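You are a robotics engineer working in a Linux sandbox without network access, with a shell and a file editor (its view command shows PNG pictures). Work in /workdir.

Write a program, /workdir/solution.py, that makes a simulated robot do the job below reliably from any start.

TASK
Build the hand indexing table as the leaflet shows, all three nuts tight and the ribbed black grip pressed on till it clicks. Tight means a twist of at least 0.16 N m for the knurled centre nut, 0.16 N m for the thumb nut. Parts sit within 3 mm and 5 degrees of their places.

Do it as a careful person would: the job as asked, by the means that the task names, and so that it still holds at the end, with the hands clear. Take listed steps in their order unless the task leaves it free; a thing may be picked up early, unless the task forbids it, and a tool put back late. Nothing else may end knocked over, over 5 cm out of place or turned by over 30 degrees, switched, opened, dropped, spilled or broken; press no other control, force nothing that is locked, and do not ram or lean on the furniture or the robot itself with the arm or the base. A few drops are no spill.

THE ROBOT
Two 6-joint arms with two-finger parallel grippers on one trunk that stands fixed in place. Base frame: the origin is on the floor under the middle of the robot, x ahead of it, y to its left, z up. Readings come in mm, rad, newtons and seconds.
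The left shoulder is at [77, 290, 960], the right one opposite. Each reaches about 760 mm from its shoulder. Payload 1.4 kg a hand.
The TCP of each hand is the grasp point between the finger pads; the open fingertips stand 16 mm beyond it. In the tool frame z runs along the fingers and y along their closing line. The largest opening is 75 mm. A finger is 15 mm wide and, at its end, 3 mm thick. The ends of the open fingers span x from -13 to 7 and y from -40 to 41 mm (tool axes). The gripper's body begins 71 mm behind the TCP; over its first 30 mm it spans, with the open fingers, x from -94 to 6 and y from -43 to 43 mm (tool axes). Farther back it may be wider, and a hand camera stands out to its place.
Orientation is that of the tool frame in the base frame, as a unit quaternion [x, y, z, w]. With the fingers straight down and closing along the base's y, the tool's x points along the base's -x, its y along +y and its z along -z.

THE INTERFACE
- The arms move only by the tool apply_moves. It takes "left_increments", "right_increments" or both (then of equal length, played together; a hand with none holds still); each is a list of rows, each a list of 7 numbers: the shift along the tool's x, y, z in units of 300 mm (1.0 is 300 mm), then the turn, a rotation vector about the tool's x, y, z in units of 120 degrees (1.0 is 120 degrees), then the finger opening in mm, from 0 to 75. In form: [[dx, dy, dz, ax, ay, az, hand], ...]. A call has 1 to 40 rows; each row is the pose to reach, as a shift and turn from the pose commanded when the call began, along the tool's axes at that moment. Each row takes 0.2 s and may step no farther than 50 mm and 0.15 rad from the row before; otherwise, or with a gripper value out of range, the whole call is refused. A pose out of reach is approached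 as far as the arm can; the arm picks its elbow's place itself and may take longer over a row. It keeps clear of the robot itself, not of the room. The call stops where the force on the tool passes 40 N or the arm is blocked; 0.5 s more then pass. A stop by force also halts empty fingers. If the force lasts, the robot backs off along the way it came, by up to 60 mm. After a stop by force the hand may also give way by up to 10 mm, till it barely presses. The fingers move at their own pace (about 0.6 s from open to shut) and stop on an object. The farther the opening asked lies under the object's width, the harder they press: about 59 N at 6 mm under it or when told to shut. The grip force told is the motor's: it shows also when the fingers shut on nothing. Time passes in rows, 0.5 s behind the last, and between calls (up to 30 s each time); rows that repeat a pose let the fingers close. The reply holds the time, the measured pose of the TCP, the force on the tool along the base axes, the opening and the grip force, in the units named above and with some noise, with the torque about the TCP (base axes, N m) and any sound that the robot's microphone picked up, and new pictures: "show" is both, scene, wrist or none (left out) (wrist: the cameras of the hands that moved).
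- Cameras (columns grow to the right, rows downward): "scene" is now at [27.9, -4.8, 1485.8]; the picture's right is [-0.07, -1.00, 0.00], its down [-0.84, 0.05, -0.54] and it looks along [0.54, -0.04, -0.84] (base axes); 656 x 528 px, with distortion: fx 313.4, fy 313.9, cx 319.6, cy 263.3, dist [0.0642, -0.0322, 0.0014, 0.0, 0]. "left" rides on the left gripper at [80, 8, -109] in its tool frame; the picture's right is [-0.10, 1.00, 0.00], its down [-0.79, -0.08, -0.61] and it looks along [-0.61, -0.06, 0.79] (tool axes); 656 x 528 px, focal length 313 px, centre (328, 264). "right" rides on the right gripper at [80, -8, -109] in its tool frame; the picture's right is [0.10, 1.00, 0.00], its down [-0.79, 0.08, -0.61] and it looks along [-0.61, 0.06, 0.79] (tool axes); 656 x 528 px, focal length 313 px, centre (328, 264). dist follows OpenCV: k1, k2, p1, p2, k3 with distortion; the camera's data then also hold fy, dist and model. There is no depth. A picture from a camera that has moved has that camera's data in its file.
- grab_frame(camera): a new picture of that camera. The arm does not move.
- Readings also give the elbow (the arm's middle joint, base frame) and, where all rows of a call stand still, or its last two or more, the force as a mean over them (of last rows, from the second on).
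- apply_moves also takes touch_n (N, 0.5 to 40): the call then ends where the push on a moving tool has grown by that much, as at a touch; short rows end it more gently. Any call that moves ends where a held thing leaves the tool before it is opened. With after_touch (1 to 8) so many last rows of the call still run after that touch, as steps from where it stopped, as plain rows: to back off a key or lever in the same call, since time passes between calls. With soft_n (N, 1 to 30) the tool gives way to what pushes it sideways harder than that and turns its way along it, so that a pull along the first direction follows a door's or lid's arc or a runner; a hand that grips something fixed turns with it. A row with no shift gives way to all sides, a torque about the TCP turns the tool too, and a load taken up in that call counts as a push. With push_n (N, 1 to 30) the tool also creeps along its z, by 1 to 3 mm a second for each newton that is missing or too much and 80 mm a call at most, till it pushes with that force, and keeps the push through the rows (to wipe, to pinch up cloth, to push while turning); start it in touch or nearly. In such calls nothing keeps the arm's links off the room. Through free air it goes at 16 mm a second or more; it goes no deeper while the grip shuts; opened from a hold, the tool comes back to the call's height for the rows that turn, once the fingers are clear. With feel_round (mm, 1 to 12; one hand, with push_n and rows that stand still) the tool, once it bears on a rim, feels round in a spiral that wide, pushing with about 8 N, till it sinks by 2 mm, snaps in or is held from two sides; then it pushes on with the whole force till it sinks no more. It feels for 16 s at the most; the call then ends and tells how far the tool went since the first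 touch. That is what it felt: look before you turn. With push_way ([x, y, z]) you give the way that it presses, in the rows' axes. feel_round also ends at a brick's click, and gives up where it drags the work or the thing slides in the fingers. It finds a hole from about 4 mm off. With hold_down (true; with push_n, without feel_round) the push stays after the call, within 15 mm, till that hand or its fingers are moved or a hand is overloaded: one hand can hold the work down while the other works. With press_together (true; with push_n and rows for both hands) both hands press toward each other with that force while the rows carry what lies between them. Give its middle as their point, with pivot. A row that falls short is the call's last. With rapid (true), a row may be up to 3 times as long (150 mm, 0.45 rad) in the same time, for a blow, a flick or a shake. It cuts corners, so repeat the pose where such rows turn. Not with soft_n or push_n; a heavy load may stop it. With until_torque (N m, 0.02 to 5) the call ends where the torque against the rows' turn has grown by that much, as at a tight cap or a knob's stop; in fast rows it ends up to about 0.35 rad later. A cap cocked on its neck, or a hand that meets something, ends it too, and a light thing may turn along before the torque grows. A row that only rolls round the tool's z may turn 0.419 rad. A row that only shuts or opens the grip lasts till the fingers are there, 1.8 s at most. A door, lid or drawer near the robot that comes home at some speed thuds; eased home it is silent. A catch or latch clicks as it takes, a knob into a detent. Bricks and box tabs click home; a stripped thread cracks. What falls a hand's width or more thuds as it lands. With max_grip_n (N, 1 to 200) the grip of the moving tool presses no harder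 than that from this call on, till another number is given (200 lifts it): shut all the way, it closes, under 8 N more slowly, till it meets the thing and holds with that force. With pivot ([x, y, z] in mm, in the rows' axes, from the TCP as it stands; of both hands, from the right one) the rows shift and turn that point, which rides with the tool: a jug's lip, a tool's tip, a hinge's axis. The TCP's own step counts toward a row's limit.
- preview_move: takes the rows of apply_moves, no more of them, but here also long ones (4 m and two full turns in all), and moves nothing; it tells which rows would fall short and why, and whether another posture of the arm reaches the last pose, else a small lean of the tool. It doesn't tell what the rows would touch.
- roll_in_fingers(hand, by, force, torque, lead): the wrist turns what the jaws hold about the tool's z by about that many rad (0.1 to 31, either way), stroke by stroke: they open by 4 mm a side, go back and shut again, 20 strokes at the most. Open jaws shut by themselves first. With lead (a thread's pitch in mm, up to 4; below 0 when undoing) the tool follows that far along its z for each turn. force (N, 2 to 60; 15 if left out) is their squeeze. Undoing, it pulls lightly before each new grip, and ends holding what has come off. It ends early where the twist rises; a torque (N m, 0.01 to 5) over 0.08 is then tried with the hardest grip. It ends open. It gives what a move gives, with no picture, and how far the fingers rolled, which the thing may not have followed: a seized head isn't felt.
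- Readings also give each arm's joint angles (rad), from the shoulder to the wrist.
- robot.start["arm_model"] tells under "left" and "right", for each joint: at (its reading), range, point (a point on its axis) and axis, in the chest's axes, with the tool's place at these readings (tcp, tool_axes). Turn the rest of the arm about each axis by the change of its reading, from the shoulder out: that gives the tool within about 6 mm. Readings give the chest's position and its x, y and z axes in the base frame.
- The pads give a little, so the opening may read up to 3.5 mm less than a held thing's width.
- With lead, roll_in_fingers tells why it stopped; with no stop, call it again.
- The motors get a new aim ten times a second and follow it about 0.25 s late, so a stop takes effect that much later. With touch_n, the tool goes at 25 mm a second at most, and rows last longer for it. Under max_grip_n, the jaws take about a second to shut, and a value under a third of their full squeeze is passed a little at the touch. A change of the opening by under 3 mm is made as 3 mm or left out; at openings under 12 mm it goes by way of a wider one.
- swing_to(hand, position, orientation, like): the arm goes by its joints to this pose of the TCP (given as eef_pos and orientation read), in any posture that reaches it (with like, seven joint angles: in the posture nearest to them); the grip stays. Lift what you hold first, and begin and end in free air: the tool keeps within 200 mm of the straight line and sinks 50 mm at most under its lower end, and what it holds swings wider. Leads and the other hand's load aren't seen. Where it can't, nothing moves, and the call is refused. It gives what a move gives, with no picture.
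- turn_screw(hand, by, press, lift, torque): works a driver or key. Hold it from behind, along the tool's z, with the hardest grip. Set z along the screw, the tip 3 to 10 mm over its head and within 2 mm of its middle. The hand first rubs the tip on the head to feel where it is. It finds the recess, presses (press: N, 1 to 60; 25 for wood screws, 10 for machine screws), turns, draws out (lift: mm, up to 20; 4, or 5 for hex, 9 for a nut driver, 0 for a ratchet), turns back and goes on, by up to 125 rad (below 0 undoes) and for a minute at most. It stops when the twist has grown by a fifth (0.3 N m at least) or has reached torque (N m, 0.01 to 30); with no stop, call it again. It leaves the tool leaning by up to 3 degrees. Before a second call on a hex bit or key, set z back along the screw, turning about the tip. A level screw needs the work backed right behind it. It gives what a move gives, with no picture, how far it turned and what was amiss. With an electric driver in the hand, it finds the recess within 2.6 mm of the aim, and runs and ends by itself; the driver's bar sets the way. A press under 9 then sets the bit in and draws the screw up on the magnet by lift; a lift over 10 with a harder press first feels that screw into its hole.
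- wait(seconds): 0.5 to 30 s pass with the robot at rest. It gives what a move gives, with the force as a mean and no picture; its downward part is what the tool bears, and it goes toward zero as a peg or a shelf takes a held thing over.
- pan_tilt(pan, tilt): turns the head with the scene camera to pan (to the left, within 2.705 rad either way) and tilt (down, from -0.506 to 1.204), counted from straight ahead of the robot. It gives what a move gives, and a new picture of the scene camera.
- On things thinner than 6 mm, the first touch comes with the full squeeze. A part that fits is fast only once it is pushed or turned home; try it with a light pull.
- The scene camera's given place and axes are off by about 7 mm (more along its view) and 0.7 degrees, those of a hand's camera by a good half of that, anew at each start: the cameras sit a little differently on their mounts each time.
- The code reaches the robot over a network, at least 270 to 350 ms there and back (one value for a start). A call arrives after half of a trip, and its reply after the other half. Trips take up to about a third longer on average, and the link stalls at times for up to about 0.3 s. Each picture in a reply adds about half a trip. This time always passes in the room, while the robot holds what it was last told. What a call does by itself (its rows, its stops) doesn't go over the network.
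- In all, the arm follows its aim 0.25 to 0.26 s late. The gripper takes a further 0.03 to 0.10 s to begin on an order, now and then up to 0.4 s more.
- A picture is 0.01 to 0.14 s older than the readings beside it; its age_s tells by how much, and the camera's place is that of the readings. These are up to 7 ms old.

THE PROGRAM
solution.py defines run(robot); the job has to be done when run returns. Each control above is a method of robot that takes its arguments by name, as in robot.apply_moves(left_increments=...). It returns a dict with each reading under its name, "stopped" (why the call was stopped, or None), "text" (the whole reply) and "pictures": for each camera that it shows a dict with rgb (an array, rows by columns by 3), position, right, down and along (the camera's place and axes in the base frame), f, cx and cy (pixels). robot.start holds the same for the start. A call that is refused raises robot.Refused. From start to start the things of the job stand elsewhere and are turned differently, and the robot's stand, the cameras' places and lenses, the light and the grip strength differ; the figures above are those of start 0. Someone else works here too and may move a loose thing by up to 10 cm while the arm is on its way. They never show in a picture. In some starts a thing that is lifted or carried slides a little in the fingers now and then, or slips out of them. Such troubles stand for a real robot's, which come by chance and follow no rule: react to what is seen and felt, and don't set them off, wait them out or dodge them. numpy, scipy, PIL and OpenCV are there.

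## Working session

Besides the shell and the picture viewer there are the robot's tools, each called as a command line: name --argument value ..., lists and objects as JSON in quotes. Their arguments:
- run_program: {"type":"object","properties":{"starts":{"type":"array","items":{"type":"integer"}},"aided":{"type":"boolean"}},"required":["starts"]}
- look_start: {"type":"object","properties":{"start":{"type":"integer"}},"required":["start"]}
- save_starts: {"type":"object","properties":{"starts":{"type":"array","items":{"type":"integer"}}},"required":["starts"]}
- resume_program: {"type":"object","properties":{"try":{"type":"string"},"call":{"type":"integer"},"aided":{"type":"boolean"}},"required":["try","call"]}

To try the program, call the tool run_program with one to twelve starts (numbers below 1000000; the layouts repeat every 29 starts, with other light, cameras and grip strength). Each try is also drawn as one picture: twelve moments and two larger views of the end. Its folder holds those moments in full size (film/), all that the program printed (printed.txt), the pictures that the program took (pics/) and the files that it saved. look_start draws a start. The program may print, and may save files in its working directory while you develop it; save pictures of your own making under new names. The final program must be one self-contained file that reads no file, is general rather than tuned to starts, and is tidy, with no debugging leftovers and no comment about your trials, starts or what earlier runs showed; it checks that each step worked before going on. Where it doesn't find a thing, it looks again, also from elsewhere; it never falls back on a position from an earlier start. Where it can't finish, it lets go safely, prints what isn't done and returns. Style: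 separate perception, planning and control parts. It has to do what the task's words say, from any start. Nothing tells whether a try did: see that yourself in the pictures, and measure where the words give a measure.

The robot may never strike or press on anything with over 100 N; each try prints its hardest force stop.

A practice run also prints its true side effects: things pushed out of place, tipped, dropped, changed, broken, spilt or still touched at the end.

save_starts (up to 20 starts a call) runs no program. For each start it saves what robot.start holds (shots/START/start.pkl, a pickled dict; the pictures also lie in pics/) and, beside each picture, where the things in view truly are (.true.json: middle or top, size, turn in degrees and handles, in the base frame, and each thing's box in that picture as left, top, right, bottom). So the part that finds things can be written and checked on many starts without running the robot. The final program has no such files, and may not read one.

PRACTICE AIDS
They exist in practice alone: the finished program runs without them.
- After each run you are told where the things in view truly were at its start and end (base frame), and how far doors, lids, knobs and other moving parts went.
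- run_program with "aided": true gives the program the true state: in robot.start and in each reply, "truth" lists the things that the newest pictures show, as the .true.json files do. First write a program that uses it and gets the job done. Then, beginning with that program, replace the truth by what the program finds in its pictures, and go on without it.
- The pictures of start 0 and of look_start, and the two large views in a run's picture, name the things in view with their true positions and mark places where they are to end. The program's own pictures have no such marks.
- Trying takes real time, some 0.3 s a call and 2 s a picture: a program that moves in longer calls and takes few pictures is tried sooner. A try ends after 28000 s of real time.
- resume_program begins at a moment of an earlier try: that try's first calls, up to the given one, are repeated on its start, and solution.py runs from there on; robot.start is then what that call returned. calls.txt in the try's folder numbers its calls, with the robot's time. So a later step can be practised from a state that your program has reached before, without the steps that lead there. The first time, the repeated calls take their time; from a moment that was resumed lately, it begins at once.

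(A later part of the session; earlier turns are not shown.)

```bash
cd /workdir; cat src/h_control.py src/i_skills.py
```

```text
# ======================================================================================
# Control I: moving one arm. Its joints are soft and stick, so rows lead the way they go.
# ======================================================================================

ROW_UNITS = np.r_[np.full(3, 300.0), np.full(3, 120 * DEG)]
STIFFNESS = np.array([75.0, 80, 80, 10, 10, 10])  # N m for each rad that a joint is off its aim
FRICTION = np.array([0.13, 0.42, 0.38, 0.24, 0.22, 0.25]) * DEG  # how far each joint trails its aim
DITHER = np.array([0.3, 1.0, 1.0, 0.6, 0.5, 0.7]) * DEG


class Trouble(Exception):
    """A step didn't go as planned; the message says what was seen or felt."""


class Stopped(Trouble):
    """The robot ended a move before its last row."""


class Miss(Trouble):
    """A part that is still in the hand didn't go home."""


@dataclass
class Load:
    part: Part
    width: float
    T: np.ndarray  # the part's pose in the tool's frame
    gripped: np.ndarray  # the same, when it last slid
    first: np.ndarray  # the same, when the fingers closed
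    lay: np.ndarray  # its orientation in the room at that time

    @property
    def body(self):
        return self.part.kind.shape, self.T


class Arm:
    def __init__(self, robot, side):
        start = robot.start
        self.robot, self.side, self.load = robot, side, None
        self.over = None  # the tool pose that the hand hovers for
        self.exit = None  # while the hand is close among things: a Stance whose pose is in free air
        self.chain = Chain(start["arm_model"][side], pose(start["chest position"], np.transpose(start["chest axes"])))
        self.read(start)
        self.model = Calibration(self.chain, inv(self.chain.forward(self.q)) @ View(start["pictures"][side]).T)
        self.aim, self.opening = self.q, min(75.0, self.width)

    def read(self, reply):
        self.reply = reply
        turn = Rotation.from_quat(reply[f"{self.side}_orientation"]).as_matrix()
        self.q = self.chain.inverse(pose(reply[f"{self.side}_eef_pos"], turn), reached=True)
        self.width = reply[f"{self.side}_gripper_width"]

    @property
    def T(self):
        return self.model.tool(self.q)

    def bodies(self):
        return [(finger_shape(round(self.width)), self.T), (WRIST, self.T)]

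    @property
    def twist(self):
        """The torque about the vertical with which the hand turns something clockwise."""
        return self.reply[f"{self.side}_wrist_torque"][2]

    @property
    def point(self):
        """Where forces act, in the tool's frame: at the middle of the load."""
        return carry(self.load.T, self.load.part.kind.shape.middle) if self.load else 0 * Z

    def give(self, q, push=0 * Z):
        """How far beyond q the joints must aim to bear the load and to push with a force."""
        weight = self.load.part.kind.weight if self.load else 0
        return self.chain.torques(q, self.point, push + weight * Z) / STIFFNESS

    def play(self, path, opening=None, push=0 * Z, **options):
        """Runs rows of joints; opening and push are one value or one for each row."""
        if not np.isfinite(path).all():
            raise Trouble(f"the {self.side} arm doesn't reach that far")
        aims, openings = [self.aim], [self.opening]
        for q, width in zip(np.clip(path + self.give(path, push), *self.chain.limits.T),
                            np.broadcast_to(self.opening if opening is None else opening, len(path))):
            count = 1 + int(max(np.divide(apart(*self.chain.forward(np.array([aims[-1], q]))), (45, 0.145))))
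            aims += list(np.linspace(aims[-1], q, count + 1)[1:])
            openings += [width] * count
        for first in range(1, len(aims), 40):
            chunk = slice(first, first + 40)
            start = inv(self.chain.forward(self.aim))
            rows = [[*(to_twist(start @ T) / ROW_UNITS).tolist(), float(width)]
                    for T, width in zip(self.chain.forward(np.array(aims[chunk])), openings[chunk])]
            try:
                self.read(self.robot.apply_moves(**{f"{self.side}_increments": rows}, **options))
            except self.robot.Refused as refusal:
                raise Trouble(f"a move of the {self.side} arm was refused: {refusal}") from refusal
            self.aim, self.opening = aims[chunk][-1], openings[chunk][-1]
            short = [key for key in self.reply if key.startswith(f"{self.side} hand")]
            if self.reply["stopped"] or short:
                self.trust_readings()
                raise Stopped(f"the {self.side} arm stopped: {self.reply['stopped'] or short[0]}")

    def lead(self, path):
        """The rows that make the joints follow a path in spite of their friction."""
        path = np.vstack([self.q, path])
        stuck, rows = np.zeros(6), []
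        for before, q in zip(path, path[1:]):
            stuck = np.clip(stuck + 3 * (q - before), -FRICTION, FRICTION)
            rows.append(q + stuck)
        return np.array(rows)

    def glide(self, waypoints, opening=None, step=32):
        """Goes through joint waypoints, easing in and out."""
        points = np.vstack([self.q] + list(waypoints))
        lengths = np.r_[0, np.cumsum((np.abs(np.diff(points, axis=0)) * JOINT_LEVERS).max(1) + 1e-6)]
        fine = np.array([np.interp(np.linspace(0, lengths[-1], 60), lengths, joint) for joint in points.T]).T
        tools = self.chain.forward(fine)
        steps = [max(d / step, a / 0.1) for d, a in (apart(A, B) for A, B in zip(tools, tools[1:]))]
        effort = np.r_[0, np.cumsum(steps) + 1e-9 * np.arange(1, 60)]
        count = int(effort[-1]) + 3
        speed = np.minimum(1, np.minimum(np.arange(count) + 0.5, count - 0.5 - np.arange(count)) / 2)
        marks = np.cumsum(speed) / speed.sum() * effort[-1]
        self.play(self.lead(np.array([np.interp(marks, effort, joint) for joint in fine.T]).T), opening)

    def straight(self, T, step):
        """Joints along the straight line from here to a tool pose."""
        here = self.T
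        turn, count = rotvec(here[:3, :3].T @ T[:3, :3]), int(np.ceil(max(np.divide(apart(here, T), (step, 0.05)))))
        shares = np.linspace(0, 1, max(count, 1) + 1)[1:]
        return self.model.joints(np.array([pose((1 - s) * here[:3, 3] + s * T[:3, 3], here[:3, :3] @ rot(turn * s))
                                           for s in shares]))

    def line(self, T, step=10, opening=None, **options):
        self.play(self.lead(self.straight(T, step)), opening, **options)

    def settle(self, T, opening=None):
        """Goes to a near pose and shakes the friction out; what is left is the command's own error."""
        q = self.model.joints(T)
        swings = np.repeat([1, -0.8, 0.62, -0.46, 0.32, -0.2, 0], 2)[:-1]
        self.play(np.vstack([self.straight(T, 12), q + swings[:, None] * DITHER]), opening)
        if apart(self.T, T)[0] > 12:
            raise Stopped(f"the {self.side} hand is held off its way")
        self.trust_readings()

    def trust_readings(self):
        """Takes the place where the free arm has come to rest for the one that it was told."""
        self.aim = self.q + self.give(self.q)

    def wiggle(self, T, way, level):
        """Presses the load along a way while it circles and rocks about a pose, the more the higher the level."""
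        count = np.arange(26)
        swell = np.minimum(1, np.minimum(count + 1, 25 - count) / 5)[:, None]
        u = unit(np.cross(way, X))
        circle, rock = (swell * (np.outer(np.cos(a), u) + np.outer(np.sin(a), np.cross(way, u)))
                        for a in (count * 2 * np.pi / 7, count * 2 * np.pi / -11))
        rock = 0.5 * rock + np.outer(np.sin(count * 2 * np.pi / 9), way) * swell
        centre = carry(T, self.point)
        tools = [pose(centre + 1.3 * level * c, rot(r * (0.6 + 0.5 * level) * DEG)) @ pose(-centre) @ T
                 for c, r in zip(circle, rock)]
        self.play(self.lead(self.model.joints(np.array(tools))), push=(1.5 + 0.8 * level) * way)

    def slide(self, T, push):
        """Draws the load to a pose while it pushes with a force."""
        path = np.linspace(self.q, self.model.joints(T), 4)[[0, 1, 2, 3, 3]]
        self.play(self.lead(path), push=push)

    def fingers(self, opening, **options):
        """Moves the fingers while the arm stays where it is and pushes on nothing."""
        self.play(np.array([self.q] * 4), opening, **options)

    def view(self):
        view = View(self.robot.grab_frame(camera=self.side)["pictures"][self.side])
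        self.q = self.chain.inverse(view.T @ inv(self.model.nominal_mount), reached=True)
        return view


# ======================================================================================
# Control II: what a hand can do with a part, each thing checked by sight or touch
# ======================================================================================

TIGHT = 0.26  # N m as read at the wrist: the 0.16 that is asked for, the wrist's friction and a margin


class Hands:
    def __init__(self, robot, world):
        self.world, self.arms = world, [Arm(robot, side) for side in ("left", "right")]
        self.strategist = Strategist(world, self.arms)

    def planner(self, arm, part=None):
        others = [body for other in self.arms if other is not arm for body in other.bodies()]
        return Planner(arm, self.world.bodies(part) + others)

    def look(self, arm):
        eye = Eye(arm, arm.view(), self.world)
        eye.see_base()
        return eye

    def sight(self, arm, goal):
        """Looks at the held part; returns the tool's pose that brings it to goal."""
        if not self.look(arm).see_load():
            raise Trouble("it isn't seen in the fingers")
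        return goal @ inv(arm.load.T)

    def travel(self, arm, T, opening=75):
        """Takes a hand through free air; empty fingers that are wider than opening close to that."""
        load = arm.load and arm.load.body
        target, opening = arm.model.joints(T), min(opening, arm.opening)
        width = arm.width if load else opening
        route = np.isfinite(target).all() and self.planner(arm).route(arm.q, target, width, load)
        if not route:
            raise Trouble(f"there is no free way for the {arm.side} arm")
        arm.exit = arm.over = None
        try:
            arm.glide(route, opening)
            log('  travel', arm.side, len(route), 'off %.1f' % apart(arm.T, T)[0])
            if apart(arm.T, T)[0] > 25:
                raise Stopped(f"the {arm.side} hand is held off its way")
        except Stopped:
            arm.exit = Stance(shifted(arm.T, 45 * Z), Z, opening)
            raise
        if apart(arm.T, T)[0] > 10:
            arm.trust_readings()

    @staticmethod
    def park_pose(arm):
        foot = arm.chain.points[0]
        return pose([foot[0] + 200, 1.45 * foot[1], 1000], np.diag([-1.0, 1, -1]))

    def park(self, but=None):
        for arm in self.arms:
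            if arm is not but and apart(arm.T, self.park_pose(arm))[0] > 50:
                self.travel(arm, self.park_pose(arm))

    def look_at(self, point, yaw=0, distance=210):
        """A look at a point with whichever hand gets there best; None if neither does."""
        arm, T = self.strategist.viewpoint(point, yaw, distance) or (None, None)
        if arm is None:
            return None
        self.park(but=arm)
        self.travel(arm, T)
        return self.look(arm)

    def stand_off(self, plan, distances, room):
        """The nearest of some poses on the way in to a part at which the hand has room."""
        planner, pick = self.planner(plan.arm), plan.pick
        stops = [T for T in (shifted(pick.T, d * pick.back) for d in distances) if np.isfinite(planner.strain(T))]
        return max(stops, key=lambda T: planner.clearance(T, pick.opening, enough=room),
                   default=shifted(pick.T, distances[0] * pick.back))

    def hover(self, plan):
        """Brings a hand over a part and looks where that and its neighbours truly lie."""
        arm, part = plan.arm, plan.part
        self.park(but=arm)
        self.travel(arm, self.stand_off(plan, (70, 95, 120), 10), plan.pick.opening)
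        arm.over, eye = plan.pick.T, self.look(arm)
        if not (eye.see_part(part, 30) or eye.see_part(part, 140)):
            part.lose(part.T)
            raise Trouble("it isn't where it was")
        eye.see_around(part.middle, but=part)

    def close_in(self, plan):
        """Takes a last, near look at a part; returns the tool's pose for taking it."""
        arm, part, before = plan.arm, plan.part, plan.part.T
        arm.exit, arm.over = plan.pick._replace(T=arm.T), None
        arm.settle(self.stand_off(plan, (28, 42, 56, 70), AMPLE), plan.pick.opening)
        if not self.look(arm).see_part(part, 12) or np.any(np.greater(apart(before, part.T), (6, 0.25))):
            raise Trouble("it doesn't lie as it did a moment ago")
        return part.T @ inv(before) @ plan.pick.T

    def drag(self, plan):
        """Presses the shut fingertips on a part and draws it over the bench."""
        arm, part, length = plan.arm, plan.part, np.linalg.norm(plan.by)
        target, press = self.close_in(plan), min(3 + part.mishaps.total(), 7)
        arm.line(shifted(target, 4 * Z), 5)
        arm.line(shifted(target, -5 * Z), 2)
        start, before = pose([*target[:2, 3], arm.T[2, 3]], target[:3, :3]), part.T
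        log('   touch', (arm.T - target)[:3, 3].round(1), 'by', plan.by.round(0))
        path = arm.model.joints(np.array([shifted(start, s * plan.by) for s in np.linspace(0, 1, int(length / 3))]))
        try:
            arm.play(arm.lead(path), push=0.5 * (press + part.kind.weight) * unit(plan.by) - press * Z)
            arm.play(np.array([arm.q] * 2))
        finally:
            part.T = shifted(before, (arm.T - start)[:3, 3] * [1, 1, 0])
            part.dragged += length
            part.touch()
            arm.exit = plan.leaving._replace(T=shifted(arm.T, 12 * Z + 65 * plan.leaving.back))
        arm.line(shifted(arm.T, 12 * Z), 3)
        self.back_out(arm)
        if not self.look(arm).see_part(part, 20 + length):
            part.lose(part.T)
            raise Trouble("it isn't seen where it was drawn to")
        log('   dragged', (part.T - before)[:3, 3].round(1), 'turned %.0f' % (apart(before, part.T)[1] / DEG))
        part.dragged += apart(before, part.T)[0] - length
        if apart(before, part.T)[0] < 0.3 * length:
            raise Trouble("the fingertips slide over it")

    def grasp(self, plan):
        """Goes down on a part from over it and closes the fingers."""
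        arm, part, hold = plan.arm, plan.part, inv(plan.part.T) @ plan.pick.T
        target = self.close_in(plan)
        part.touch()
        arm.line(target, 6)
        for _ in range(2):
            if apart(arm.T, target)[0] > 1.5:
                arm.line(target)
        at = inv(arm.T) @ part.T
        arm.fingers(0, max_grip_n=70 if part.kind.weight > 1 else 45)
        if abs(arm.width + 0.5 - plan.grasp.width) > 3:
            raise Trouble(f"the fingers closed to {arm.width} mm instead of {plan.grasp.width}")
        held = from_twist(to_twist(at @ hold) * [1, 0, 1, 0, 1, 0]) @ inv(hold)
        log('   gripped', arm.width, arm.reply[arm.side + '_grasp_force'], 'room %.1f' % plan.pick.room)
        arm.load = Load(part, arm.width, held, held, held, part.T[:3, :3])
        self.world.lift(part)
        arm.exit = Stance(shifted(arm.T, 25 * Z), Z, plan.pick.opening)

    def present(self, plan):
        """Brings the held part to just before its seat's entry; returns the plan, amended if the part has slid."""
        arm, kind = plan.arm, plan.part.kind
        entry, planner, settled = -kind.way * (kind.entry + 4), self.planner(arm), 0
        for _ in range(6):
            seated = self.sight(arm, plan.goal)
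            slid = np.any(np.greater(apart(seated, plan.place.T), (4, 5 * DEG)))
            if slid and (planner.clearance(seated, arm.width + 5) < 0 or np.isinf(planner.strain(shifted(seated, entry)))):
                plan = self.strategist.amend(plan)
                log('   AMEND', plan is not None)
                if plan is None:
                    raise Trouble("it has slid too far in the fingers")
                seated = plan.place.T
            target = shifted(seated, entry)
            distance, angle = apart(arm.T, target)
            aside = np.linalg.norm(np.cross((target - arm.T)[:3, 3], kind.way))
            if distance > 38 or angle > 8 * DEG or (distance > 10 and planner.clearance(
                    shifted(target, (arm.T - target)[:3, 3] / 2), arm.width, arm.load.body, enough=1) < 0):
                self.travel(arm, planner.lead_in(target, arm.width, arm.load.body))
            elif settled < 2 and (aside > 1.2 or distance > 4):
                arm.settle(target)
                settled += 1
            else:
                return plan
        raise Trouble("it keeps sliding in the fingers")

    def feed(self, arm, goal, tolerance=2.0):
        """Feeds the held part along its way to goal. Where it bears on a rim it is slid towards the middle, where it
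        jams it is wiggled."""
        def offset():
            whole = (goal - arm.T @ arm.load.T)[:3, 3]
            return whole @ way, whole - way * (whole @ way)

        seated, way, force, stuck = goal @ inv(arm.load.T), arm.load.part.kind.way, 0.5, 0
        for _ in range(50):
            before, aside = offset()
            guess = 0.12 * stuck * rot(way * 2.4 * stuck) @ X
            toward = unit(aside + guess)
            if not stuck:
                step = min(14, before + 6)
                arm.line(shifted(seated, way * (step - before)), 2.5)
            elif stuck % 3 == 0 or (stuck == 1 and np.linalg.norm(aside) < 0.6):
                arm.wiggle(shifted(seated, -way * before), way, min(1 + stuck // 4, 4))
            else:
                arm.slide(shifted(seated, guess + 0.8 * toward - way * before), 2 * way + force * toward)
            free = before - offset()[0] > (2.5 if stuck else step - 5) and offset()[0] > tolerance
            if not free:
                seated = self.sight(arm, goal)
                log('   feed', stuck, 'depth %.1f' % offset()[0], 'aside', offset()[1].round(1), 'f %.2f' % force, 'off %.1f' % depth_off(arm.T @ arm.load.T, goal, way, arm.model.camera(arm.q)[:3, 3]))
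                if offset()[0] < 5 and depth_off(arm.T @ arm.load.T, goal, way, arm.model.camera(arm.q)[:3, 3]) < tolerance:
                    return
                if stuck % 3:
                    force = np.clip(force + np.clip(0.15 * ((offset()[1] + guess) @ toward + 0.8), -0.4, 0.35), 0.2, 2.5)
            stuck = 0 if free else stuck + 1
            if stuck > 18:
                break
        raise Miss(f"it stays {offset()[0]:.0f} mm short of its seat")

    @staticmethod
    def is_fast(arm, way):
        """Whether the held part withstands a light pull against the way it went on."""
        arm.play(np.array([arm.q] * 2))
        before = arm.T
        arm.line(shifted(before, -8 * way), 2.5)
        given = (before - arm.T)[:3, 3] @ way
        log('   pull', given)
        if given < 4.2:
            arm.line(before, 2.5)
        return given < 4.2

    def press_on(self, arm, goal):
        """Slides the held grip on its shaft and pushes ever harder till it clicks."""
        way = arm.load.part.kind.way
        self.feed(arm, shifted(goal, -7 * way))
        ramp_up_and_down = np.interp(range(12), [-1, 4, 6, 11], [0, 1, 1, 0])[:, None]
        for force in (4, 18, 24, 30):
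            q = arm.model.joints(self.sight(arm, goal))
            with suppress(Stopped):
                arm.play(np.array([q] * 12), push=force * ramp_up_and_down * way, max_grip_n=200)
            if any(sound in str(arm.reply.get("heard")) for sound in ("snap", "click")):
                return
        if not self.is_fast(arm, way):
            raise Miss("it doesn't click on")

    def start_nut(self, arm, goal):
        """Sets the held nut on its stud and gives it a first turn."""
        part = arm.load.part
        self.feed(arm, shifted(goal, (part.kind.entry - 1.5) * Z), 2.5)
        T = shifted(goal @ inv(arm.load.T), (part.kind.entry - 3) * Z)
        tools, first = self.planner(arm, part).stroke(T, goal[:3, 3], arm.width + 6)
        log('   first stroke', len(tools), first)
        arm.play(arm.lead(arm.model.joints(tools[first:])), push=-Z, max_grip_n=part.kind.squeeze)
        arm.exit = arm.exit._replace(T=shifted(arm.T, 15 * Z))
        if not self.is_fast(arm, -Z):
            raise Miss("it doesn't catch its thread")

    def tighten(self, part):
        """Turns a nut down its stud stroke by stroke till it is tight; returns the arm that did it."""
        arm, grasp, tools = self.strategist.screwing(part) or (None, None, None)
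        if arm is None:
            raise Trouble("there is no room to turn it")
        part.mishaps[arm.side] += 1
        opening, squeeze, middle = grasp.width + 10, part.kind.squeeze, len(tools) // 2
        log('   stroke', arm.side, len(tools), grasp.cost)
        self.park(but=arm)
        self.travel(arm, shifted(tools[middle], 40 * Z), opening)
        self.look(arm)
        arm.settle(shifted(tools[middle], 22 * Z), opening)
        self.look(arm)
        q = arm.model.joints(tools)
        try:
            arm.line(tools[middle], 5)
            for _ in range(12 * 48 // len(q)):
                if self.turn(arm, q, grasp.width, squeeze) > 0.11:
                    twist = self.try_twist(arm, q[max(0, middle - 3):], grasp.width, squeeze)
                    if twist >= TIGHT:
                        return arm
                    squeeze += 6 * (twist > 0.15)
            raise Trouble("it doesn't get tight")
        finally:
            arm.exit = Stance(shifted(arm.T, 35 * Z), Z, opening)

    @staticmethod
    def swing_back(arm, stroke):
        """Takes the open fingers back along a stroke to its start."""
        arm.play(arm.lead(stroke[np.abs(stroke - arm.q).sum(1).argmin()::-1]))

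    def turn(self, arm, stroke, width, squeeze):
        """Grips a nut at the start of a stroke, turns and opens; returns the twist that was felt at the end."""
        self.swing_back(arm, stroke)
        try:
            arm.play(arm.lead(np.vstack([stroke[:1], stroke[:1], stroke])), 0, max_grip_n=squeeze)
            twist = arm.twist
        except Stopped:  # the robot takes fingers that slip far round a nut for a lost hold
            twist = np.inf
        log('   turn', twist, 'lag', ((arm.aim - arm.q) / DEG).round(1), 'w', arm.width, arm.reply[arm.side + '_grasp_force'])
        if abs(arm.width + 0.5 - width) > 3:
            raise Trouble(f"the fingers closed to {arm.width} mm instead of {width}")
        arm.play(np.array([arm.q] * 2), width + 10)
        return twist

    def try_twist(self, arm, stroke, width, squeeze):
        """Turns a nut on in small steps; returns the greatest twist that it withstood."""
        self.swing_back(arm, stroke)
        arm.fingers(0, max_grip_n=squeeze)
        twists = []
        for before, q in zip(stroke, stroke[1:9]):
            with suppress(Stopped):
                arm.play(arm.lead(np.linspace(before, q, 3)[1:]))
                twists.append(arm.twist)
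            if max(twists, default=0) >= TIGHT:
                break
        log('   twists', twists)
        arm.play(np.array([arm.q] * 2), width + 10)
        return max(twists, default=0)

    def release(self, arm, stance, place):
        """Lets go of the held part, which then is at a place, and backs out."""
        arm.load.part.T, arm.load = place, None
        arm.play(np.array([arm.q] * 2))
        arm.exit = stance._replace(T=shifted(arm.T, 70 * stance.back))
        self.back_out(arm)

    @staticmethod
    def back_out(arm):
        """Draws a hand out to free air, with the fingers open unless they hold a part."""
        way_out, arm.exit = arm.exit, None
        if way_out and not arm.load:
            arm.fingers(way_out.opening)
        if way_out:
            path = arm.straight(pose(way_out.T[:3, 3], arm.T[:3, :3]), 5)
            path = path[arm.chain.slack(path) > min(0.01, arm.chain.slack(arm.q) - 0.005)]
            if len(path):
                arm.play(arm.lead(path[np.r_[:min(5, len(path) - 1), 5:len(path) - 1:2, len(path) - 1]]))

    def lay(self, arm, stance):
        """Lays the held part on the bench; one that has swung in the fingers swings back as it is set down."""
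        def droop(T):
            return BENCH - carry(stance.T @ T, part.kind.shape.corners)[:, 2].min()

        part, load = arm.load.part, arm.load
        self.look(arm).see_load()
        self.travel(arm, shifted(stance.T, (28 + max(0, droop(load.T))) * Z))
        self.look(arm).see_load()
        arm.exit = stance._replace(T=arm.T, back=Z)
        held = load.T if droop(load.T) < 6 else load.first
        arm.line(shifted(stance.T, (droop(held) - 2.5) * Z), 4)
        part.lose(arm.T @ held)
        self.release(arm, stance, level(part.last, part.rest.T))
        if not self.look(arm).see_part(part, 40):
            part.lose(part.last)
```

```bash
cd /workdir; cat src/j_job.py src/e_arm_model.py dbg.py dv.py ed.py
```

```text
# ======================================================================================
# The job: the leaflet's steps in their order, each taken up again after a trouble
# ======================================================================================

ATTEMPTS = 10  # troubles in one step
MOVES = 30  # things done in one step
SETBACKS = (Trouble, ValueError)  # the latter comes from a fit or a plan that has no numerical solution


class Job:
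    def __init__(self, robot):
        self.robot, self.world = robot, World()
        self.hands = Hands(robot, self.world)

    def overview(self, pan=0.05, tilt=1.0):
        view = View(self.robot.pan_tilt(pan=pan, tilt=tilt)["pictures"]["scene"])
        return view, [body for arm in self.hands.arms for body in arm.bodies()]

    def get_ready(self):
        for arm in self.hands.arms:
            Eye(arm, View(self.robot.start["pictures"][arm.side]), self.world).see_hand()
            arm.glide([arm.model.joints(self.hands.park_pose(arm))], 75)
        for pan, tilt in ((0.05, 1.0), (0.25, 0.9), (-0.2, 0.9), (0.05, 0.75)):
            view, hands = self.overview(pan, tilt)
            if self.world.find_fixtures(view, hands):
                break
        else:
            raise Trouble("the table's base and the leaflet aren't to be seen")
        self.world.survey(view, hands)
        for arm in self.hands.arms:
            self.calibrate(arm)
            self.hands.park()

    def calibrate(self, arm):
        """Lets a hand look at the base from several sides."""
        target, good = carry(self.world.base, [-15, 0, 15]), 0
        for yaw, distance in ((0, 270), (0, 230), (60, 230), (25, 210), (-60, 230), (-25, 210), (0, 200), (40, 250)):
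            planner = self.hands.planner(arm)
            views = [planner.outlook(target, distance, yaw, lean) for lean in range(5 + 15 * (good % 2), 50, 5)]
            views = [T for T in views if np.isfinite(planner.strain(T)) and planner.clearance(T, 75) > 8]
            if views and good < 5:
                self.hands.travel(arm, views[0])
                eye = Eye(arm, arm.view(), self.world)
                good += eye.see_base()
                eye.see_hand()
        if good < 3:
            raise Trouble(f"the {arm.side} camera doesn't make out the base")

    def inspect(self):
        """Lets a hand's camera check a part that only the head has seen; tells whether there was one."""
        part = min((part for part in self.world.parts if part.loose and not part.checked),
                   key=lambda part: part.T[1, 3], default=None)
        if part:
            point = part.middle
            eye = self.hands.look_at(point)
            if eye:
                eye.see_around(point, but=part)
            part.checked = True
            if eye and not (eye.see_part(part, 30) or eye.see_part(part, 120)):
                part.lose(None)
        return part is not None

    def hunches(self, part):
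        """Poses near which a lost part may lie, and how near: where it was, where the head sees its like, and
        then all over the bench."""
        if part.last is not None:
            yield level(part.last, part.rest.T), 140
        for pan in (0.05, -0.25, 0.3):
            self.hands.park()
            yield from ((T, 30) for score, T in self.world.sightings(part, *self.overview(pan), 2) if score > 0.3)
        for y in (0, 170, -170, 340, -340):
            for x in (110, -50, -210):
                yield shifted(part.rest.T, np.r_[self.world.base[:2, 3] + [x, y], 0]), 120

    def find(self, part):
        """Looks for a part whose place isn't known."""
        for seat in self.world.open_seats(part) if part.last is not None else ():
            if np.linalg.norm(np.cross((seat - part.last)[:3, 3], part.kind.way)) < 15:
                with suppress(Trouble):
                    part.T = part.seat = nearest(seat @ part.kind.alike, part.last)
                    self.check_seat(None, part)
                    part.fitted = not part.kind.squeeze
                if part.T is not None:
                    return
        for T, radius in self.hunches(part):
            eye = self.hands.look_at(T[:3, 3])
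            part.T = T
            if eye and eye.see_part(part, radius):
                eye = self.hands.look_at(part.middle, 40, 180)
                if not eye or eye.see_part(part, 15):
                    return
            part.lose(part.last)
        raise Trouble("it isn't to be found")

    def recover(self):
        """Gets the hands out into free air, and empty."""
        for arm in self.hands.arms:
            if arm.load:
                place = arm.T @ arm.load.T
                with suppress(Stopped):
                    arm.fingers(0)
                if arm.width < arm.load.width - 6:
                    arm.load.part.lose(place)
                    arm.load = None
            if arm.exit:
                self.hands.back_out(arm)
                arm.trust_readings()
            if arm.load:
                stance = self.hands.strategist.laying(arm)
                if stance is None:
                    raise Trouble("there is no place to lay it down")
                self.hands.lay(arm, stance)

    def check_seat(self, arm, part, height=0.0):
        """Makes sure by sight that a part sits on its seat, or no higher over it than given."""
        seat, seen = part.seat, None
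        for yaw in (None if arm else 0, 50, -50):
            eye = self.hands.look(arm) if yaw is None else self.hands.look_at(seat[:3, 3], yaw)
            short = eye and eye.see_seated(part)
            log('   seat', part.kind.name, short)
            if short is not None and short < height + 2.5:
                return
            T = eye and eye.see_near(part, shifted(seat, -part.kind.way * (short or 0)))
            seen = seen if T is None else T
        part.lose(seat)
        if seen is not None:
            part.T, part.rest, part.checked = seen, None, True
        raise Trouble("it isn't seen on its seat" if seen is None else "it doesn't sit right")

    def install(self, plan):
        """Takes the held part to its seat and leaves it there."""
        hands, arm, part, kind = self.hands, plan.arm, plan.part, plan.part.kind
        put_on = hands.start_nut if kind.squeeze else hands.press_on if kind is GRIP else hands.feed
        for attempt in range(3):
            if attempt or np.linalg.norm(np.cross((plan.goal - arm.T @ arm.load.T)[:3, 3], kind.way)) > 3:
                hands.back_out(arm)
                plan = hands.present(plan)
            arm.exit = plan.place._replace(T=shifted(plan.goal @ inv(arm.load.T), -kind.way * (kind.entry + 8)))
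            try:
                put_on(arm, plan.goal)
                break
            except Miss as miss:
                log('MISS', miss)
                if attempt == 2:
                    raise
        part.seat, part.rest = plan.goal, None
        hands.release(arm, plan.place._replace(back=Z) if kind.squeeze else plan.place, plan.goal)
        self.check_seat(arm, part, kind.entry if kind.squeeze else 0)

    def approach(self, choose):
        """Hovers over parts till the plan that choose() gives suits what the hand's camera sees."""
        plan = choose()
        for _ in range(5):
            if plan is None:
                raise Trouble("there is no way to take it")
            self.hands.hover(plan)
            before, plan = plan, choose()
            if (type(plan) is type(before) and plan.arm is before.arm and plan.part is before.part
                    and np.all(np.less(apart(before.pick.T, plan.pick.T), (15, 0.3)))):
                return plan
        raise Trouble("it shows differently at each look")

    def move(self, choose):
        """Carries out the plan that choose() gives."""
        plan = self.approach(choose)
        arm, part = plan.arm, plan.part
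        log('==', part.kind.name, arm.side, 'DRAG' if isinstance(plan, Drag) else 'final' if plan.final else 'STAGE', 'lean %.0f' % (np.arccos(min(1, -plan.pick.T[2, 2])) / DEG), 't', arm.reply['time'])
        part.mishaps.update({arm.side: 0.4, "drag" if isinstance(plan, Drag) else plan.grasp: 0.6})
        if isinstance(plan, Drag):
            self.hands.drag(plan)
        else:
            self.hands.grasp(plan)
            if plan.final:
                self.install(plan)
                part.fitted = not part.kind.squeeze
            else:
                self.hands.back_out(arm)
                self.hands.lay(arm, plan.place)
        part.mishaps.clear()

    def prepare(self):
        """Does one thing that makes the bench ready for building; tells whether there was one to do."""
        strategist = self.hands.strategist
        if self.inspect():
            return True
        for part in self.world.parts:
            if part.kind.seats and part.T is None and not part.sought:
                part.sought = True
                self.find(part)
                return True
        for part in self.world.parts:
            if part.kind.seats and part.loose and strategist.hemmed_in(part) and strategist.relocate(part):
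                self.move(lambda: strategist.relocate(part))
                return True
        return False

    def advance(self, kind):
        """Does one thing that brings the parts of a kind nearer to being fitted; tells whether there was one to do."""
        strategist = self.hands.strategist
        parts = [part for part in self.world.parts if part.kind is kind and not part.fitted]
        if not parts:
            return False
        started = [part for part in parts if part.seat is not None]
        lost = [part for part in parts if part.T is None]
        if started:
            arm = self.hands.tighten(started[0])
            self.hands.back_out(arm)
            self.check_seat(arm, started[0])
            started[0].fitted = True
        elif lost:
            self.find(lost[0])
        elif blocking := next(filter(strategist.relocate, strategist.in_the_way(kind)), None):
            self.move(lambda: strategist.relocate(blocking))
        else:
            self.move(lambda: strategist.fetch([part for part in parts if part.loose]))
        return True

    def persist(self, name, action):
        """Repeats an action till it has nothing left to do, and puts things in order after each trouble."""
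        troubles, muddled = 0, True
        for _ in range(MOVES):
            try:
                if muddled:
                    self.recover()
                    muddled = False
                if not action():
                    return
                snapshot(self, name)
            except SETBACKS as trouble:
                print(f"{name}: {trouble}")
                log('TROUBLE', trouble)
                troubles, muddled = troubles + 1, True
                if troubles >= ATTEMPTS:
                    break
        raise Trouble(f"{name}: given up")

    def build(self):
        self.get_ready()
        with suppress(Trouble):
            self.persist("making ready", self.prepare)
        for kind in STEPS:
            self.persist(kind.name, lambda: self.advance(kind))

    def withdraw(self):
        """Leaves nothing in the fingers and takes the hands away from the table."""
        for _ in range(3):
            with suppress(*SETBACKS):
                self.recover()
                self.hands.park()
                return


def run(robot):
    job = Job(robot)
    try:
        job.build()
    except SETBACKS as trouble:
        print(trouble)
    job.withdraw()
    missing = [part.kind.name for part in job.world.parts if part.kind.seats and not part.fitted]
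    print("Not fitted: " + ", ".join(missing) if missing else "The table is built.")


# ======================================================================================
# Perception II: where a hand truly is, given its joints. Pictures of known things
# correct the joints' readings, their sag, the shoulder's place and the camera's mount.
# ======================================================================================

class Chain:
    """An arm's kinematics: a turning foot, three parallel joints and a two-joint wrist."""

    def __init__(self, model, chest):
        active = np.any(model["axis"], axis=1)
        self.at, self.limits = np.array(model["at"])[active], np.array(model["range"])[active]
        self.points = carry(chest, np.array(model["point"])[active])
        self.axes = unit(np.array(model["axis"])[active] @ chest[:3, :3].T)
        self.tool = chest @ pose(model["tcp"], Rotation.from_matrix(np.transpose(model["tool_axes"])).as_matrix())
        self.wrist = self.points[5] + self.axes[5] * (self.axes[5] @ (self.points[4] - self.points[5]))
        self.crook = angle_about(self.axes[1], *np.diff(self.points[1:4], axis=0))

    def links(self, q):
        T, links = np.eye(4), []
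        for k in range(6):
            T = T @ spin(self.axes[k], q[..., k] - self.at[k], self.points[k])
            links.append(T)
        return links

    def forward(self, q):
        return self.links(q)[-1] @ self.tool

    def inverse(self, T, reached=False):
        """The joints for tool poses; NaN where the arm is too short, unless it is known to have reached them."""
        (foot, shoulder, elbow, pitch), (up, n, _, _, yaw, roll) = self.points[:4], self.axes
        motion = T @ inv(self.tool)
        first = angle_about(up, self.wrist - foot, (motion @ np.r_[self.wrist, 1])[..., :3] - foot)
        motion = spin(up, -first, foot) @ motion
        R, wrist = motion[..., :3, :3], (motion @ np.r_[self.wrist, 1])[..., :3]
        new_roll = R @ roll
        new_yaw = unit(np.cross(n, new_roll)) * np.sign(yaw @ np.cross(n, roll))
        total = angle_about(n, yaw, new_yaw)
        bend = rot(np.multiply.outer(total, n))
        fifth = angle_about(new_yaw, bend @ roll, new_roll)
        sixth = angle_about(new_roll, new_yaw, R @ yaw)
        reach = wrist - bend @ (self.wrist - pitch) - shoulder
        upper, fore = elbow - shoulder, pitch - elbow
        cosine = ((reach ** 2).sum(-1) - upper @ upper - fore @ fore) / (2 * np.sqrt((upper @ upper) * (fore @ fore)))
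        third = np.arccos(np.clip(cosine, -1, 1)) - self.crook
        second = angle_about(n, upper + rot(np.multiply.outer(third, n)) @ fore, reach)
        q = self.at + np.stack([first, second, third, total - second - third, fifth, sixth], -1)
        middle = self.limits.mean(1)
        return np.where(reached | (np.abs(cosine)[..., None] < 1), middle + wrap(q - middle), np.nan)

    def slack(self, q):
        """How far the tightest joint is from its limit, or the elbow from straight; negative out of reach."""
        limit = np.minimum(q - self.limits[:, 0], self.limits[:, 1] - q).min(-1)
        stretch = 3.4 * (1 - np.cos((q[..., 2] - self.at[2] + self.crook) / 2))
        return np.nan_to_num(np.minimum(limit, stretch), nan=-1)

    def torques(self, q, point, force, moment=(0, 0, 0)):
        """The joint torques in N m that go with a force at a point of the tool and a moment."""
        links = self.links(q)
        at = (links[5] @ self.tool @ np.r_[point, 1])[..., :3]
        return np.stack([((np.cross(at - (link @ np.r_[pivot, 1])[..., :3], force) / 1000 + moment)
                          * (link[..., :3, :3] @ axis)).sum(-1)
                         for link, pivot, axis in zip(links, self.points, self.axes)], -1)

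    def wrist_load(self, q):
        """The torque that the hand's weight puts on the two wrist joints."""
        return self.torques(q, [-44, 0, -90], -Z) * [0, 0, 0, 11, 7, 0]


class Calibration:
    """A Kalman filter over one arm's errors; drift takes up what the others don't explain."""

    MOUNT, OFFSET, SAG, FOOT, DRIFT = (slice(k, k + 6) for k in range(0, 30, 6))

    def __init__(self, chain, mount):
        self.chain, self.nominal_mount = chain, mount
        self.x, self.sigma = np.zeros(30), np.zeros(30)
        self.x[self.SAG] = np.array([0, 0, 0, 0.4, 0.9, 0]) * DEG
        self.sigma[self.MOUNT] = np.r_[3, 3, 4, np.full(3, 0.3 * DEG)]
        self.sigma[self.OFFSET] = np.array([1.5, 1, 1, 3, 3, 3]) * DEG
        self.sigma[self.SAG] = np.array([0, 0, 0, 0.25, 0.5, 0]) * DEG
        self.sigma[self.FOOT] = np.r_[20, 20, 6, np.array([1, 1, 2]) * DEG]
        self.sigma[self.DRIFT] = np.r_[0.9, 0.9, 0.6, np.full(3, 0.12 * DEG)]
        self.P, self.last = np.diag(self.sigma ** 2), chain.at

    def frame(self, x):
        foot = self.chain.points[0]
        return pose(foot + x[self.DRIFT][:3]) @ from_twist(x[self.FOOT]) @ pose(-foot)

    def joint_errors(self, q, x):
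        return x[self.OFFSET] + x[self.SAG] * self.chain.wrist_load(q)

    def tool(self, q, x=None):
        """The tool's true pose in the room at these joint readings."""
        x = self.x if x is None else x
        return self.frame(x) @ self.chain.forward(q + self.joint_errors(q, x)) @ pose(R=rot(x[self.DRIFT][3:]))

    def joints(self, T):
        """The joint readings at which the tool truly has these poses."""
        q = self.chain.inverse(inv(self.frame(self.x)) @ T @ pose(R=rot(-self.x[self.DRIFT][3:])))
        return q - self.joint_errors(np.nan_to_num(q) - self.x[self.OFFSET], self.x)

    def mount(self, x=None):
        return self.nominal_mount @ from_twist((self.x if x is None else x)[self.MOUNT])

    def camera(self, q, x=None):
        return self.tool(q, x) @ self.mount(x)

    def moved_to(self, q):
        keep = np.ones(30)
        keep[self.DRIFT] = 0.8 * np.exp(-np.abs(q - self.last).max() / (30 * DEG))
        self.x *= keep
        self.P = self.P * np.outer(keep, keep) + np.diag((1 - keep ** 2) * self.sigma ** 2)
        self.last = q

    def expect(self, seen, noise):
        """The pose seen(x) that a body should have before the camera, its covariance and gradient."""
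        T, H = seen(self.x), np.zeros((6, 30))
        for k in np.flatnonzero(self.sigma):
            step = 1e-3 * self.sigma[k]
            H[:, k] = to_twist(inv(T) @ seen(self.x + step * np.eye(30)[k])) / step
        return T, H @ self.P @ H.T + noise, H

    def learn(self, expected, fit):
        T, cov, H = expected
        gain, surprise = self.P @ H.T @ np.linalg.inv(cov), to_twist(inv(T) @ fit.T)
        self.x = self.x + gain @ surprise
        if np.linalg.norm(surprise[:3]) < 12:  # a larger step is too far from linear to gain certainty from
            self.P = self.P - gain @ (cov - fit.cov) @ gain.T


# ---------------- development only ----------------
import pickle as _pk, time as _tm, os as _os
np.set_printoptions(suppress=True,precision=2,linewidth=200)
_LOG=open('log.txt','a');_FITS=[];_N=[0];_REP=[]
def log(*a):
    print(f'[{_N[0]}]',*a,file=_LOG,flush=True)
_name={id(BASE):'base',id(LEAFLET):'leaflet'}
KINDS=STEPS+[GEAR,CRADLE,STAND]
for _k in KINDS:
    _name[id(_k.shape)]=_k.name
    if _k.holder: _name[id(_k.nested)]=_k.name+'+'
def _draw(view,items,size=420):
    pts=[view.project(carry(T,visible_edges(view,s,T,o)[:,:3])) for s,T,o in items]
    al=np.vstack(pts)
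    if len(al): c=(al.max(0)+al.min(0))/2;r=int(np.ptp(al,axis=0).max()/2+25)
    else: c=view.centre;r=328
    k=size/(2*r);M=np.array([[-k,0,size/2+k*c[0]],[0,-k,size/2+k*c[1]]])
    im=cv2.warpAffine((255*(view.rgb[:,:,::-1]/255)**.8).astype(np.uint8),M,(size,size),flags=cv2.INTER_CUBIC)
    for p,col in zip(pts,[(255,0,255),(255,255,0),(0,0,255),(255,0,0)]*5):
        for q in p@M[:,:2].T+M[:,2]: cv2.circle(im,tuple((q*16).astype(int).tolist()),11,col,-1,cv2.LINE_AA,4)
    return im
_locate=locate;_seen=[]
def locate(view,shape,guess,cov,others=(),reach=12):
    f=_locate(view,shape,guess,cov,others,reach);_seen.append((f,shape,guess,others));return f
def _wrap_eye(name):
    orig=getattr(Eye,name)
    def w(self,*a,**k):
        _seen.clear();t=_tm.process_time();before=self.camera.copy();r=orig(self,*a,**k)
        if _seen:
            f,sh,g,o=max(_seen,key=lambda e:e[0].support*(e[0].count>30))
            if f.count:
                log(name,self.arm.side,_name.get(id(sh)),'ok' if r is not None and r is not False else 'NO','sup',np.array([e[0].support for e in _seen]),'n',f.count,'d',to_twist(inv(g)@f.T)*[1,1,1,57,57,57],'cam moved',(self.camera-before)[:3,3],'%.1fs'%(_tm.process_time()-t))
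                im=_draw(self.view,[(sh,f.T,o)]);cv2.putText(im,f'{_N[0]} {name[4:]} {f.support:.2f}',(3,14),0,.5,(0,0,255),1);cv2.imwrite(f'o{_N[0]:04d}_{name[4:]}.jpg',im)
                _FITS.append(dict(others=[(_name[id(a)],b) for a,b in o if id(a) in _name],n=_N[0],what=name,side=self.arm.side,name=_name.get(id(sh)),T=f.T,support=f.support,cam=self.camera,q=self.q,width=self.arm.width,mount=self.model.mount(),ok=r is not None and r is not False))
        return r
    setattr(Eye,name,w)
for _n in [n for n in dir(Eye) if n.startswith('see_') and n!='see_around']: _wrap_eye(_n)
class _Spy:
    def __init__(s,r): s.r=r;s.start=r.start;s.Refused=r.Refused
    def __getattr__(s,n):
        f=getattr(s.r,n)
        def w(**k):
            rep=f(**k)
            if n!='preview_move': _N[0]+=1
            _REP.append((n,k,{a:(b if a!='pictures' else {c:{x:y for x,y in p.items() if x!='rgb'} for c,p in b.items()}) for a,b in rep.items()}))
            odd={a:b for a,b in rep.items() if b is not None and not a.startswith(('left_','right_','chest','head','left joints','right joints')) and a not in('text','time','pictures','taken','stops so far') and not a.startswith('stopped in')}
            if odd: log(n,odd)
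            return rep
        return w
def snapshot(J,tag,*more):
    r=J.robot
    class P(_pk.Pickler):
        def persistent_id(s,o):
            if o is r: return ('r',0)
            if isinstance(o,Kind): return ('k',o.name)
            if isinstance(o,Rest): return ('s',o.kind.name,o.kind.rests.index(o))
            if isinstance(o,type) and o.__name__ in globals() and o.__module__==Arm.__module__: return ('c',o.__name__)
    P(open(f'snap{_N[0]}.pkl','wb')).dump((J,_N[0],more));log('snapshot',tag)
def restore(path,robot):
    class U(_pk.Unpickler):
        def persistent_load(s,p):
            if p[0]=='r': return robot
            if p[0]=='c': return globals()[p[1]]
            k=[k for k in KINDS if k.name==p[1]][0];return k if p[0]=='k' else k.rests[p[2]] if p[0]=='s' else None if p[0]=='g' else k.holder.shape
    J,_N[0],more=U(open(path,'rb')).load()
    return (J,*more)
def finish():
    _pk.dump((_FITS,_REP),open('dbg.pkl','wb'))
def state(arm,seated,tag):
    log(tag,'pos',(arm.T-seated)[:3,3],'tilt',rotvec(arm.T[:3,:3]@seated[:3,:3].T)/DEG,'F',arm.reply[arm.side+'_wrist_force'],'w',arm.width)
_settle=Arm.settle
def _s(self,T,opening=None):
    _settle(self,T,opening);q=self.model.joints(T)
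    a=self.chain.torques(self.q,self.point,-Z)/STIFFNESS/FRICTION
    log('  settle',self.side[0],'err',(self.T-T)[:3,3].round(1),'extra weight %.2f'%(a@((self.q-q)/FRICTION)/(a@a)),'w',self.width)
Arm.settle=_s

SETBACKS=(Trouble,)
_run=run
def run(robot):
    robot=_Spy(robot)
    try:
        if RESUME:
            J,=restore(RESUME,robot);Job.__init__=lambda self,r:self.__dict__.update(J.__dict__)
        _run(robot)
    except Exception:
        import traceback;print(traceback.format_exc()[-500:]);log(traceback.format_exc()[-700:])
    finish()
_ready=Job.get_ready
def _r(self):
    if not RESUME: _ready(self);snapshot(self,'ready')
Job.get_ready=_r
# offline: the program with its dev tools, and snapshots of tries
import glob,sys,pickle,json,time,types,os
os.makedirs('/tmp/dv',exist_ok=True);_cwd=os.getcwd();os.chdir('/tmp/dv')
_src=''.join(open(f).read() for f in sorted(glob.glob('/workdir/src/*.py')))+open('/workdir/dbg.py').read()
open('/workdir/built.py','w').write(_src)
_m=types.ModuleType('solution');sys.modules['solution']=_m;_m.RESUME=None
exec(compile(_src,'/workdir/built.py','exec'),_m.__dict__);os.chdir(_cwd)
_m_=_m;globals().update({k:v for k,v in _m.__dict__.items() if not k.startswith('__')})
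sys.path.insert(0,'/workdir');import util
from util import montage
def snap(run,n=None):
    ns=sorted(int(f.split('snap')[-1][:-4]) for f in glob.glob(f'/workdir/runs/{run}/snap*.pkl'))
    k=max(x for x in ns if n is None or x<=n);return restore(f'/workdir/runs/{run}/snap{k}.pkl',None)[0]
def fits(run): return pickle.load(open(f'/workdir/runs/{run}/dbg.pkl','rb'))
nm={id(PLATFORM):'platf',id(WRIST):'wrist',**_m._name}
def why(P,T,op):
    r=[]
    for n,sh,m in(('fing',finger_shape(round(op)),0),('wrist',WRIST,6)):
        r.append((round(float(carry(T,sh.corners)[:,2].min()-BENCH-m),1),n,'bench'))
        for o,w in P.bodies: r.append((round(float(gap(sh,T,o,w,25)-m),1),n,nm.get(id(o))))
    return min(r,key=lambda e:e[0])
_pc={}
def picfiles(run):
    if run not in _pc:
        d=f'/workdir/runs/{run}';F,R=fits(run);js={}
        for j in sorted(glob.glob(d+'/pics/*.json')):
            if 'true' not in j: js[tuple(np.round(json.load(open(j))['position'],1))]=j[:-5]+'.png'
        calls=[(n,r) for n,k,r in R if n!='preview_move'];n0=int(open(d+'/calls.txt').read().split('\n')[-2].split()[0])-len(calls)
        _pc[run]={n0+k+1:(c,js[tuple(np.round(p['position'],1))],r) for k,(n,r) in enumerate(calls) for c,p in r['pictures'].items()}
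    return _pc[run]
def eye_at(J,run,n):
    side,f,_=picfiles(run)[n];arm=J.hands.arms[side=='right']
    F,R=fits(run);arm.width=[x for x in F if x['n']==n][0]['width']
    v=View(util.loadpic(f));arm.q=arm.chain.inverse(v.T@inv(arm.model.nominal_mount));e=Eye(arm,v,J.world);e.see_base();return e
def edit(name,*pairs):
    import glob
    p=sorted(glob.glob(f"/workdir/src/{name}_*.py"))[0];s=open(p).read()
    for a,b in zip(pairs[::2],pairs[1::2]):
        if isinstance(a,tuple):
            i=s.index(a[0]);j=s.index(a[1],i) if a[1] else len(s);s=s[:i]+b+s[j:]
        else:
            assert s.count(a)==1,(s.count(a),a);s=s.replace(a,b)
    open(p,'w').write(s)
```

```bash
cd /workdir; export OMP_NUM_THREADS=1 OPENBLAS_NUM_THREADS=1; ls runs | tail -30 | tr '\n' ' '; cat pv.py mo.py lg.sh tr.sh t21.py t22.py | head -120; ls runs/035_start111 | grep snap
```

```text
028_start28 029_start12 030_start62 030_start64 030_start66 030_start70 030_start78 031_start62 031_start78 032_start62 032_start78 033_start29 033_start31 033_start33 033_start35 033_start37 033_start62 034_start35 035_start100 035_start101 035_start102 035_start103 035_start104 035_start105 035_start106 035_start107 035_start108 035_start109 035_start110 035_start111 # pv.py run lo hi [cols]: the raw pictures of these calls
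from dv import *
run=sys.argv[1];pf=picfiles(run)
ns=[int(x) for x in sys.argv[2].split(',')] if ',' in sys.argv[2] else [n for n in pf if int(sys.argv[2])<=n<=int(sys.argv[3])]
ims=[]
for n in ns:
    n=min(pf,key=lambda k:abs(k-n));im=cv2.imread(pf[n][1]);cv2.putText(im,f'{n} {pf[n][0]}',(5,25),0,.9,(0,0,255),2);ims.append(im)
k=len(ims);cols=1 if k==1 else 2 if k<=4 else 3 if k<=9 else 4;w=min(656,1300//cols)
montage(ims,cols,'m.png',(w,w*528//656));print(ns)
import sys,glob,cv2,numpy as np
from util import montage
d=sys.argv[1] if '/' in sys.argv[1] else sorted(glob.glob(f'runs/{int(sys.argv[1]):03d}_*'))[0]
lo,hi=(int(sys.argv[2]),int(sys.argv[3])) if len(sys.argv)>3 else (0,9999)
pat=sys.argv[4] if len(sys.argv)>4 else ''
fs=[f for f in sorted(glob.glob(d+'/o[0-9]*.jpg')) if lo<=int(f.split('/')[-1][1:5])<=hi and any(p in f.split('/')[-1] for p in pat.split(','))]
n=len(fs);cols=min(n,3 if n<=6 else 4 if n<=12 else 5);sz=420 if n<=6 else 350 if n<=12 else 290
montage([cv2.imread(f) for f in fs[:25]],cols,'m.png',(sz,sz));print(n)
#!/bin/bash
# lg.sh try from to [all]
awk -v a=${2:-0} -v b=${3:-9999} '{n=substr($1,2)+0; if(n>=a&&n<=b)print}' runs/$1/log.txt | if [ -z "$4" ]; then grep -v "see_.* ok\|snapshot\|see_neigh\|settle"; else cat; fi | cut -c1-190
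#!/bin/bash
# tr.sh prefix : troubles of the tries
for r in runs/$1*; do [ -f $r/log.txt ] && awk -v r=$r '/==/{last=$0} /TROUBLE|MISS|Traceback|Error/{print substr(r,6), substr(last,1,42), "|", substr($0,1,120)}' $r/log.txt | uniq; done
from dv import *
run='035_start111';J=snap(run);F,R=fits(run);calls=[(n,k,r) for n,k,r in R if n!='preview_move']
for i,(n,k,r) in enumerate(calls):
    if r.get('stopped') and 'blocked' in r['stopped']:
        for j in (i-2,i,i+1):
            r=calls[j][2]
            if 'right_eef_pos' in r: print(j+1,calls[j][0],len(calls[j][1].get('right_increments',[])),r['right_eef_pos'],r['right_elbow'],r['right_joint angles'],r['right_wrist_force'],r['left_eef_pos'],r.get('heard'))
print(J.world.leaflet[:3,3],J.world.base[:3,3]); print(J.hands.arms[1].chain.limits)
import glob,pickle,numpy as np
from dv import *
out=[]
for d in sorted(glob.glob('runs/03[0345]*')):
    try: F,R=fits(d[5:])
    except Exception as e: continue
    q=[(r[s+'_joint angles'],r[s+'_eef_pos']) for n,k,r in R for s in('left','right') if s+'_joint angles' in r]
    q.sort(key=lambda e:-e[0][1]);out.append((q[0][0][1],d[5:],q[0]))
for o in sorted(out)[::-1][:9]: print(o)
snap128.pkl
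snap144.pkl
snap192.pkl
snap25.pkl
snap27.pkl
snap29.pkl
snap31.pkl
snap34.pkl
snap36.pkl
snap38.pkl
snap40.pkl
snap42.pkl
snap44.pkl
snap464.pkl
snap74.pkl
snap96.pkl
```

```bash
cd /workdir; cat util.py | head -60; cat x_drop.py; cat t19.py
```

```text
import numpy as np, cv2, json, pickle, glob
def loadpic(path):
    d=json.load(open(path.replace('.png','.json')))
    d={k:(np.array(v) if isinstance(v,list) else v) for k,v in d.items()}
    d['rgb']=cv2.imread(path)[:,:,::-1].copy()
    return d
def ray(p,u,v):
    K=np.array([[p['f'],0,p['cx']],[0,p.get('fy',p['f']),p['cy']],[0,0,1]])
    x=cv2.undistortPoints(np.array([[[u,v]]],float),K,np.array(p.get('dist',np.zeros(5)),float))[0,0]
    return p['right']*x[0]+p['down']*x[1]+p['along']
def onplane(p,u,v,z):
    r=ray(p,u,v);return p['position']+r*(z-p['position'][2])/r[2]
def truth(i):
    T={}
    for c in ['scene','left','right']:
        for t in json.load(open(f'/workdir/shots/{i}/pics/000_{c}.true.json'))['things']:
            T[(t['name'],tuple(t['centre']))]=t
    return list(T.values())
def montage(ims,cols,path,size=None):
    if size: ims=[cv2.resize(i,size,interpolation=cv2.INTER_CUBIC if size[0]>i.shape[1] else cv2.INTER_AREA) for i in ims]
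    ims=list(ims)
    while len(ims)%cols: ims.append(np.zeros_like(ims[0]))
    cv2.imwrite(path,np.vstack([np.hstack(ims[k:k+cols]) for k in range(0,len(ims),cols)]))

# dev: drops each kind once, tilted, over a free spot
_present=Hands.present;_dropped=Counter();_rng=np.random.default_rng(5)
DROPS=globals().get('DROPS',{'thrust bearing':1,'half shell':1,'saddle clamp':1,'thumb nut':1,'hand grip':1,'centre nut':1})
def _p(self,arm,stance,goal):
    part=arm.load.part
    if _dropped[part.kind.name]<DROPS.get(part.kind.name,0):
        _dropped[part.kind.name]+=1
        pl=self.planner(arm);now=np.arccos(min(1,-arm.T[2,2]))/DEG
        for spot in self.strategist.spots(part):
            opts=[pose(spot+Z*h,rot(Z*pl.azimuth(spot))@leaning(l)@rot(Z*r*DEG)) for h in (85,110) for l in (85,75,-25) for r in (0,90,-90,45,180)]
            opts=[T for T in opts if np.isfinite(pl.strain(T)) and pl.clearance(T,75,(part.kind.shape,arm.load.T))>8]
            opts=[T for T in opts if (T@arm.load.T)[2,2]<0.3]
            if opts:
                T=opts[_rng.integers(len(opts))];self.travel(arm,T);log('DROP',part.kind.name,(T@arm.load.T)[:3,2:].T.round(2))
                arm.fingers(75);arm.fingers(75);arm.fingers(0);arm.exit=Stance(shifted(arm.T,20*Z),Z,50)
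                raise Trouble('dropped on purpose')
    return _present(self,arm,stance,goal)
Hands.present=_p
import glob,re,os,pickle,numpy as np
tot=0
for d in sorted(glob.glob('runs/0[23]*')):
    f=d+'/log.txt'
    if not os.path.exists(f) or int(d[5:8])<24: continue
    L=open(f).read().split('\n');tot+=1
    pr=open(d+'/printed.txt').read() if os.path.exists(d+'/printed.txt') else ''
    k=0;out=[];g=0;what="== ?"
    for i,l in enumerate(L):
        if ' gripped ' in l: k+=1;g=int(l[1:l.index(']')])
        if '==' in l: what=l
        if 'TROUBLE' in l and 'left the tool' in l:
            n=int(l[1:l.index(']')]);out.append((what.split('== ')[1][:28],'grasp#',k,'calls after',n-g,re.search(r'row \d+',l).group(0)))
    if out: print(d[5:],'BUILT' if 'is built' in pr else 'FAILED',out)
print(tot)
```

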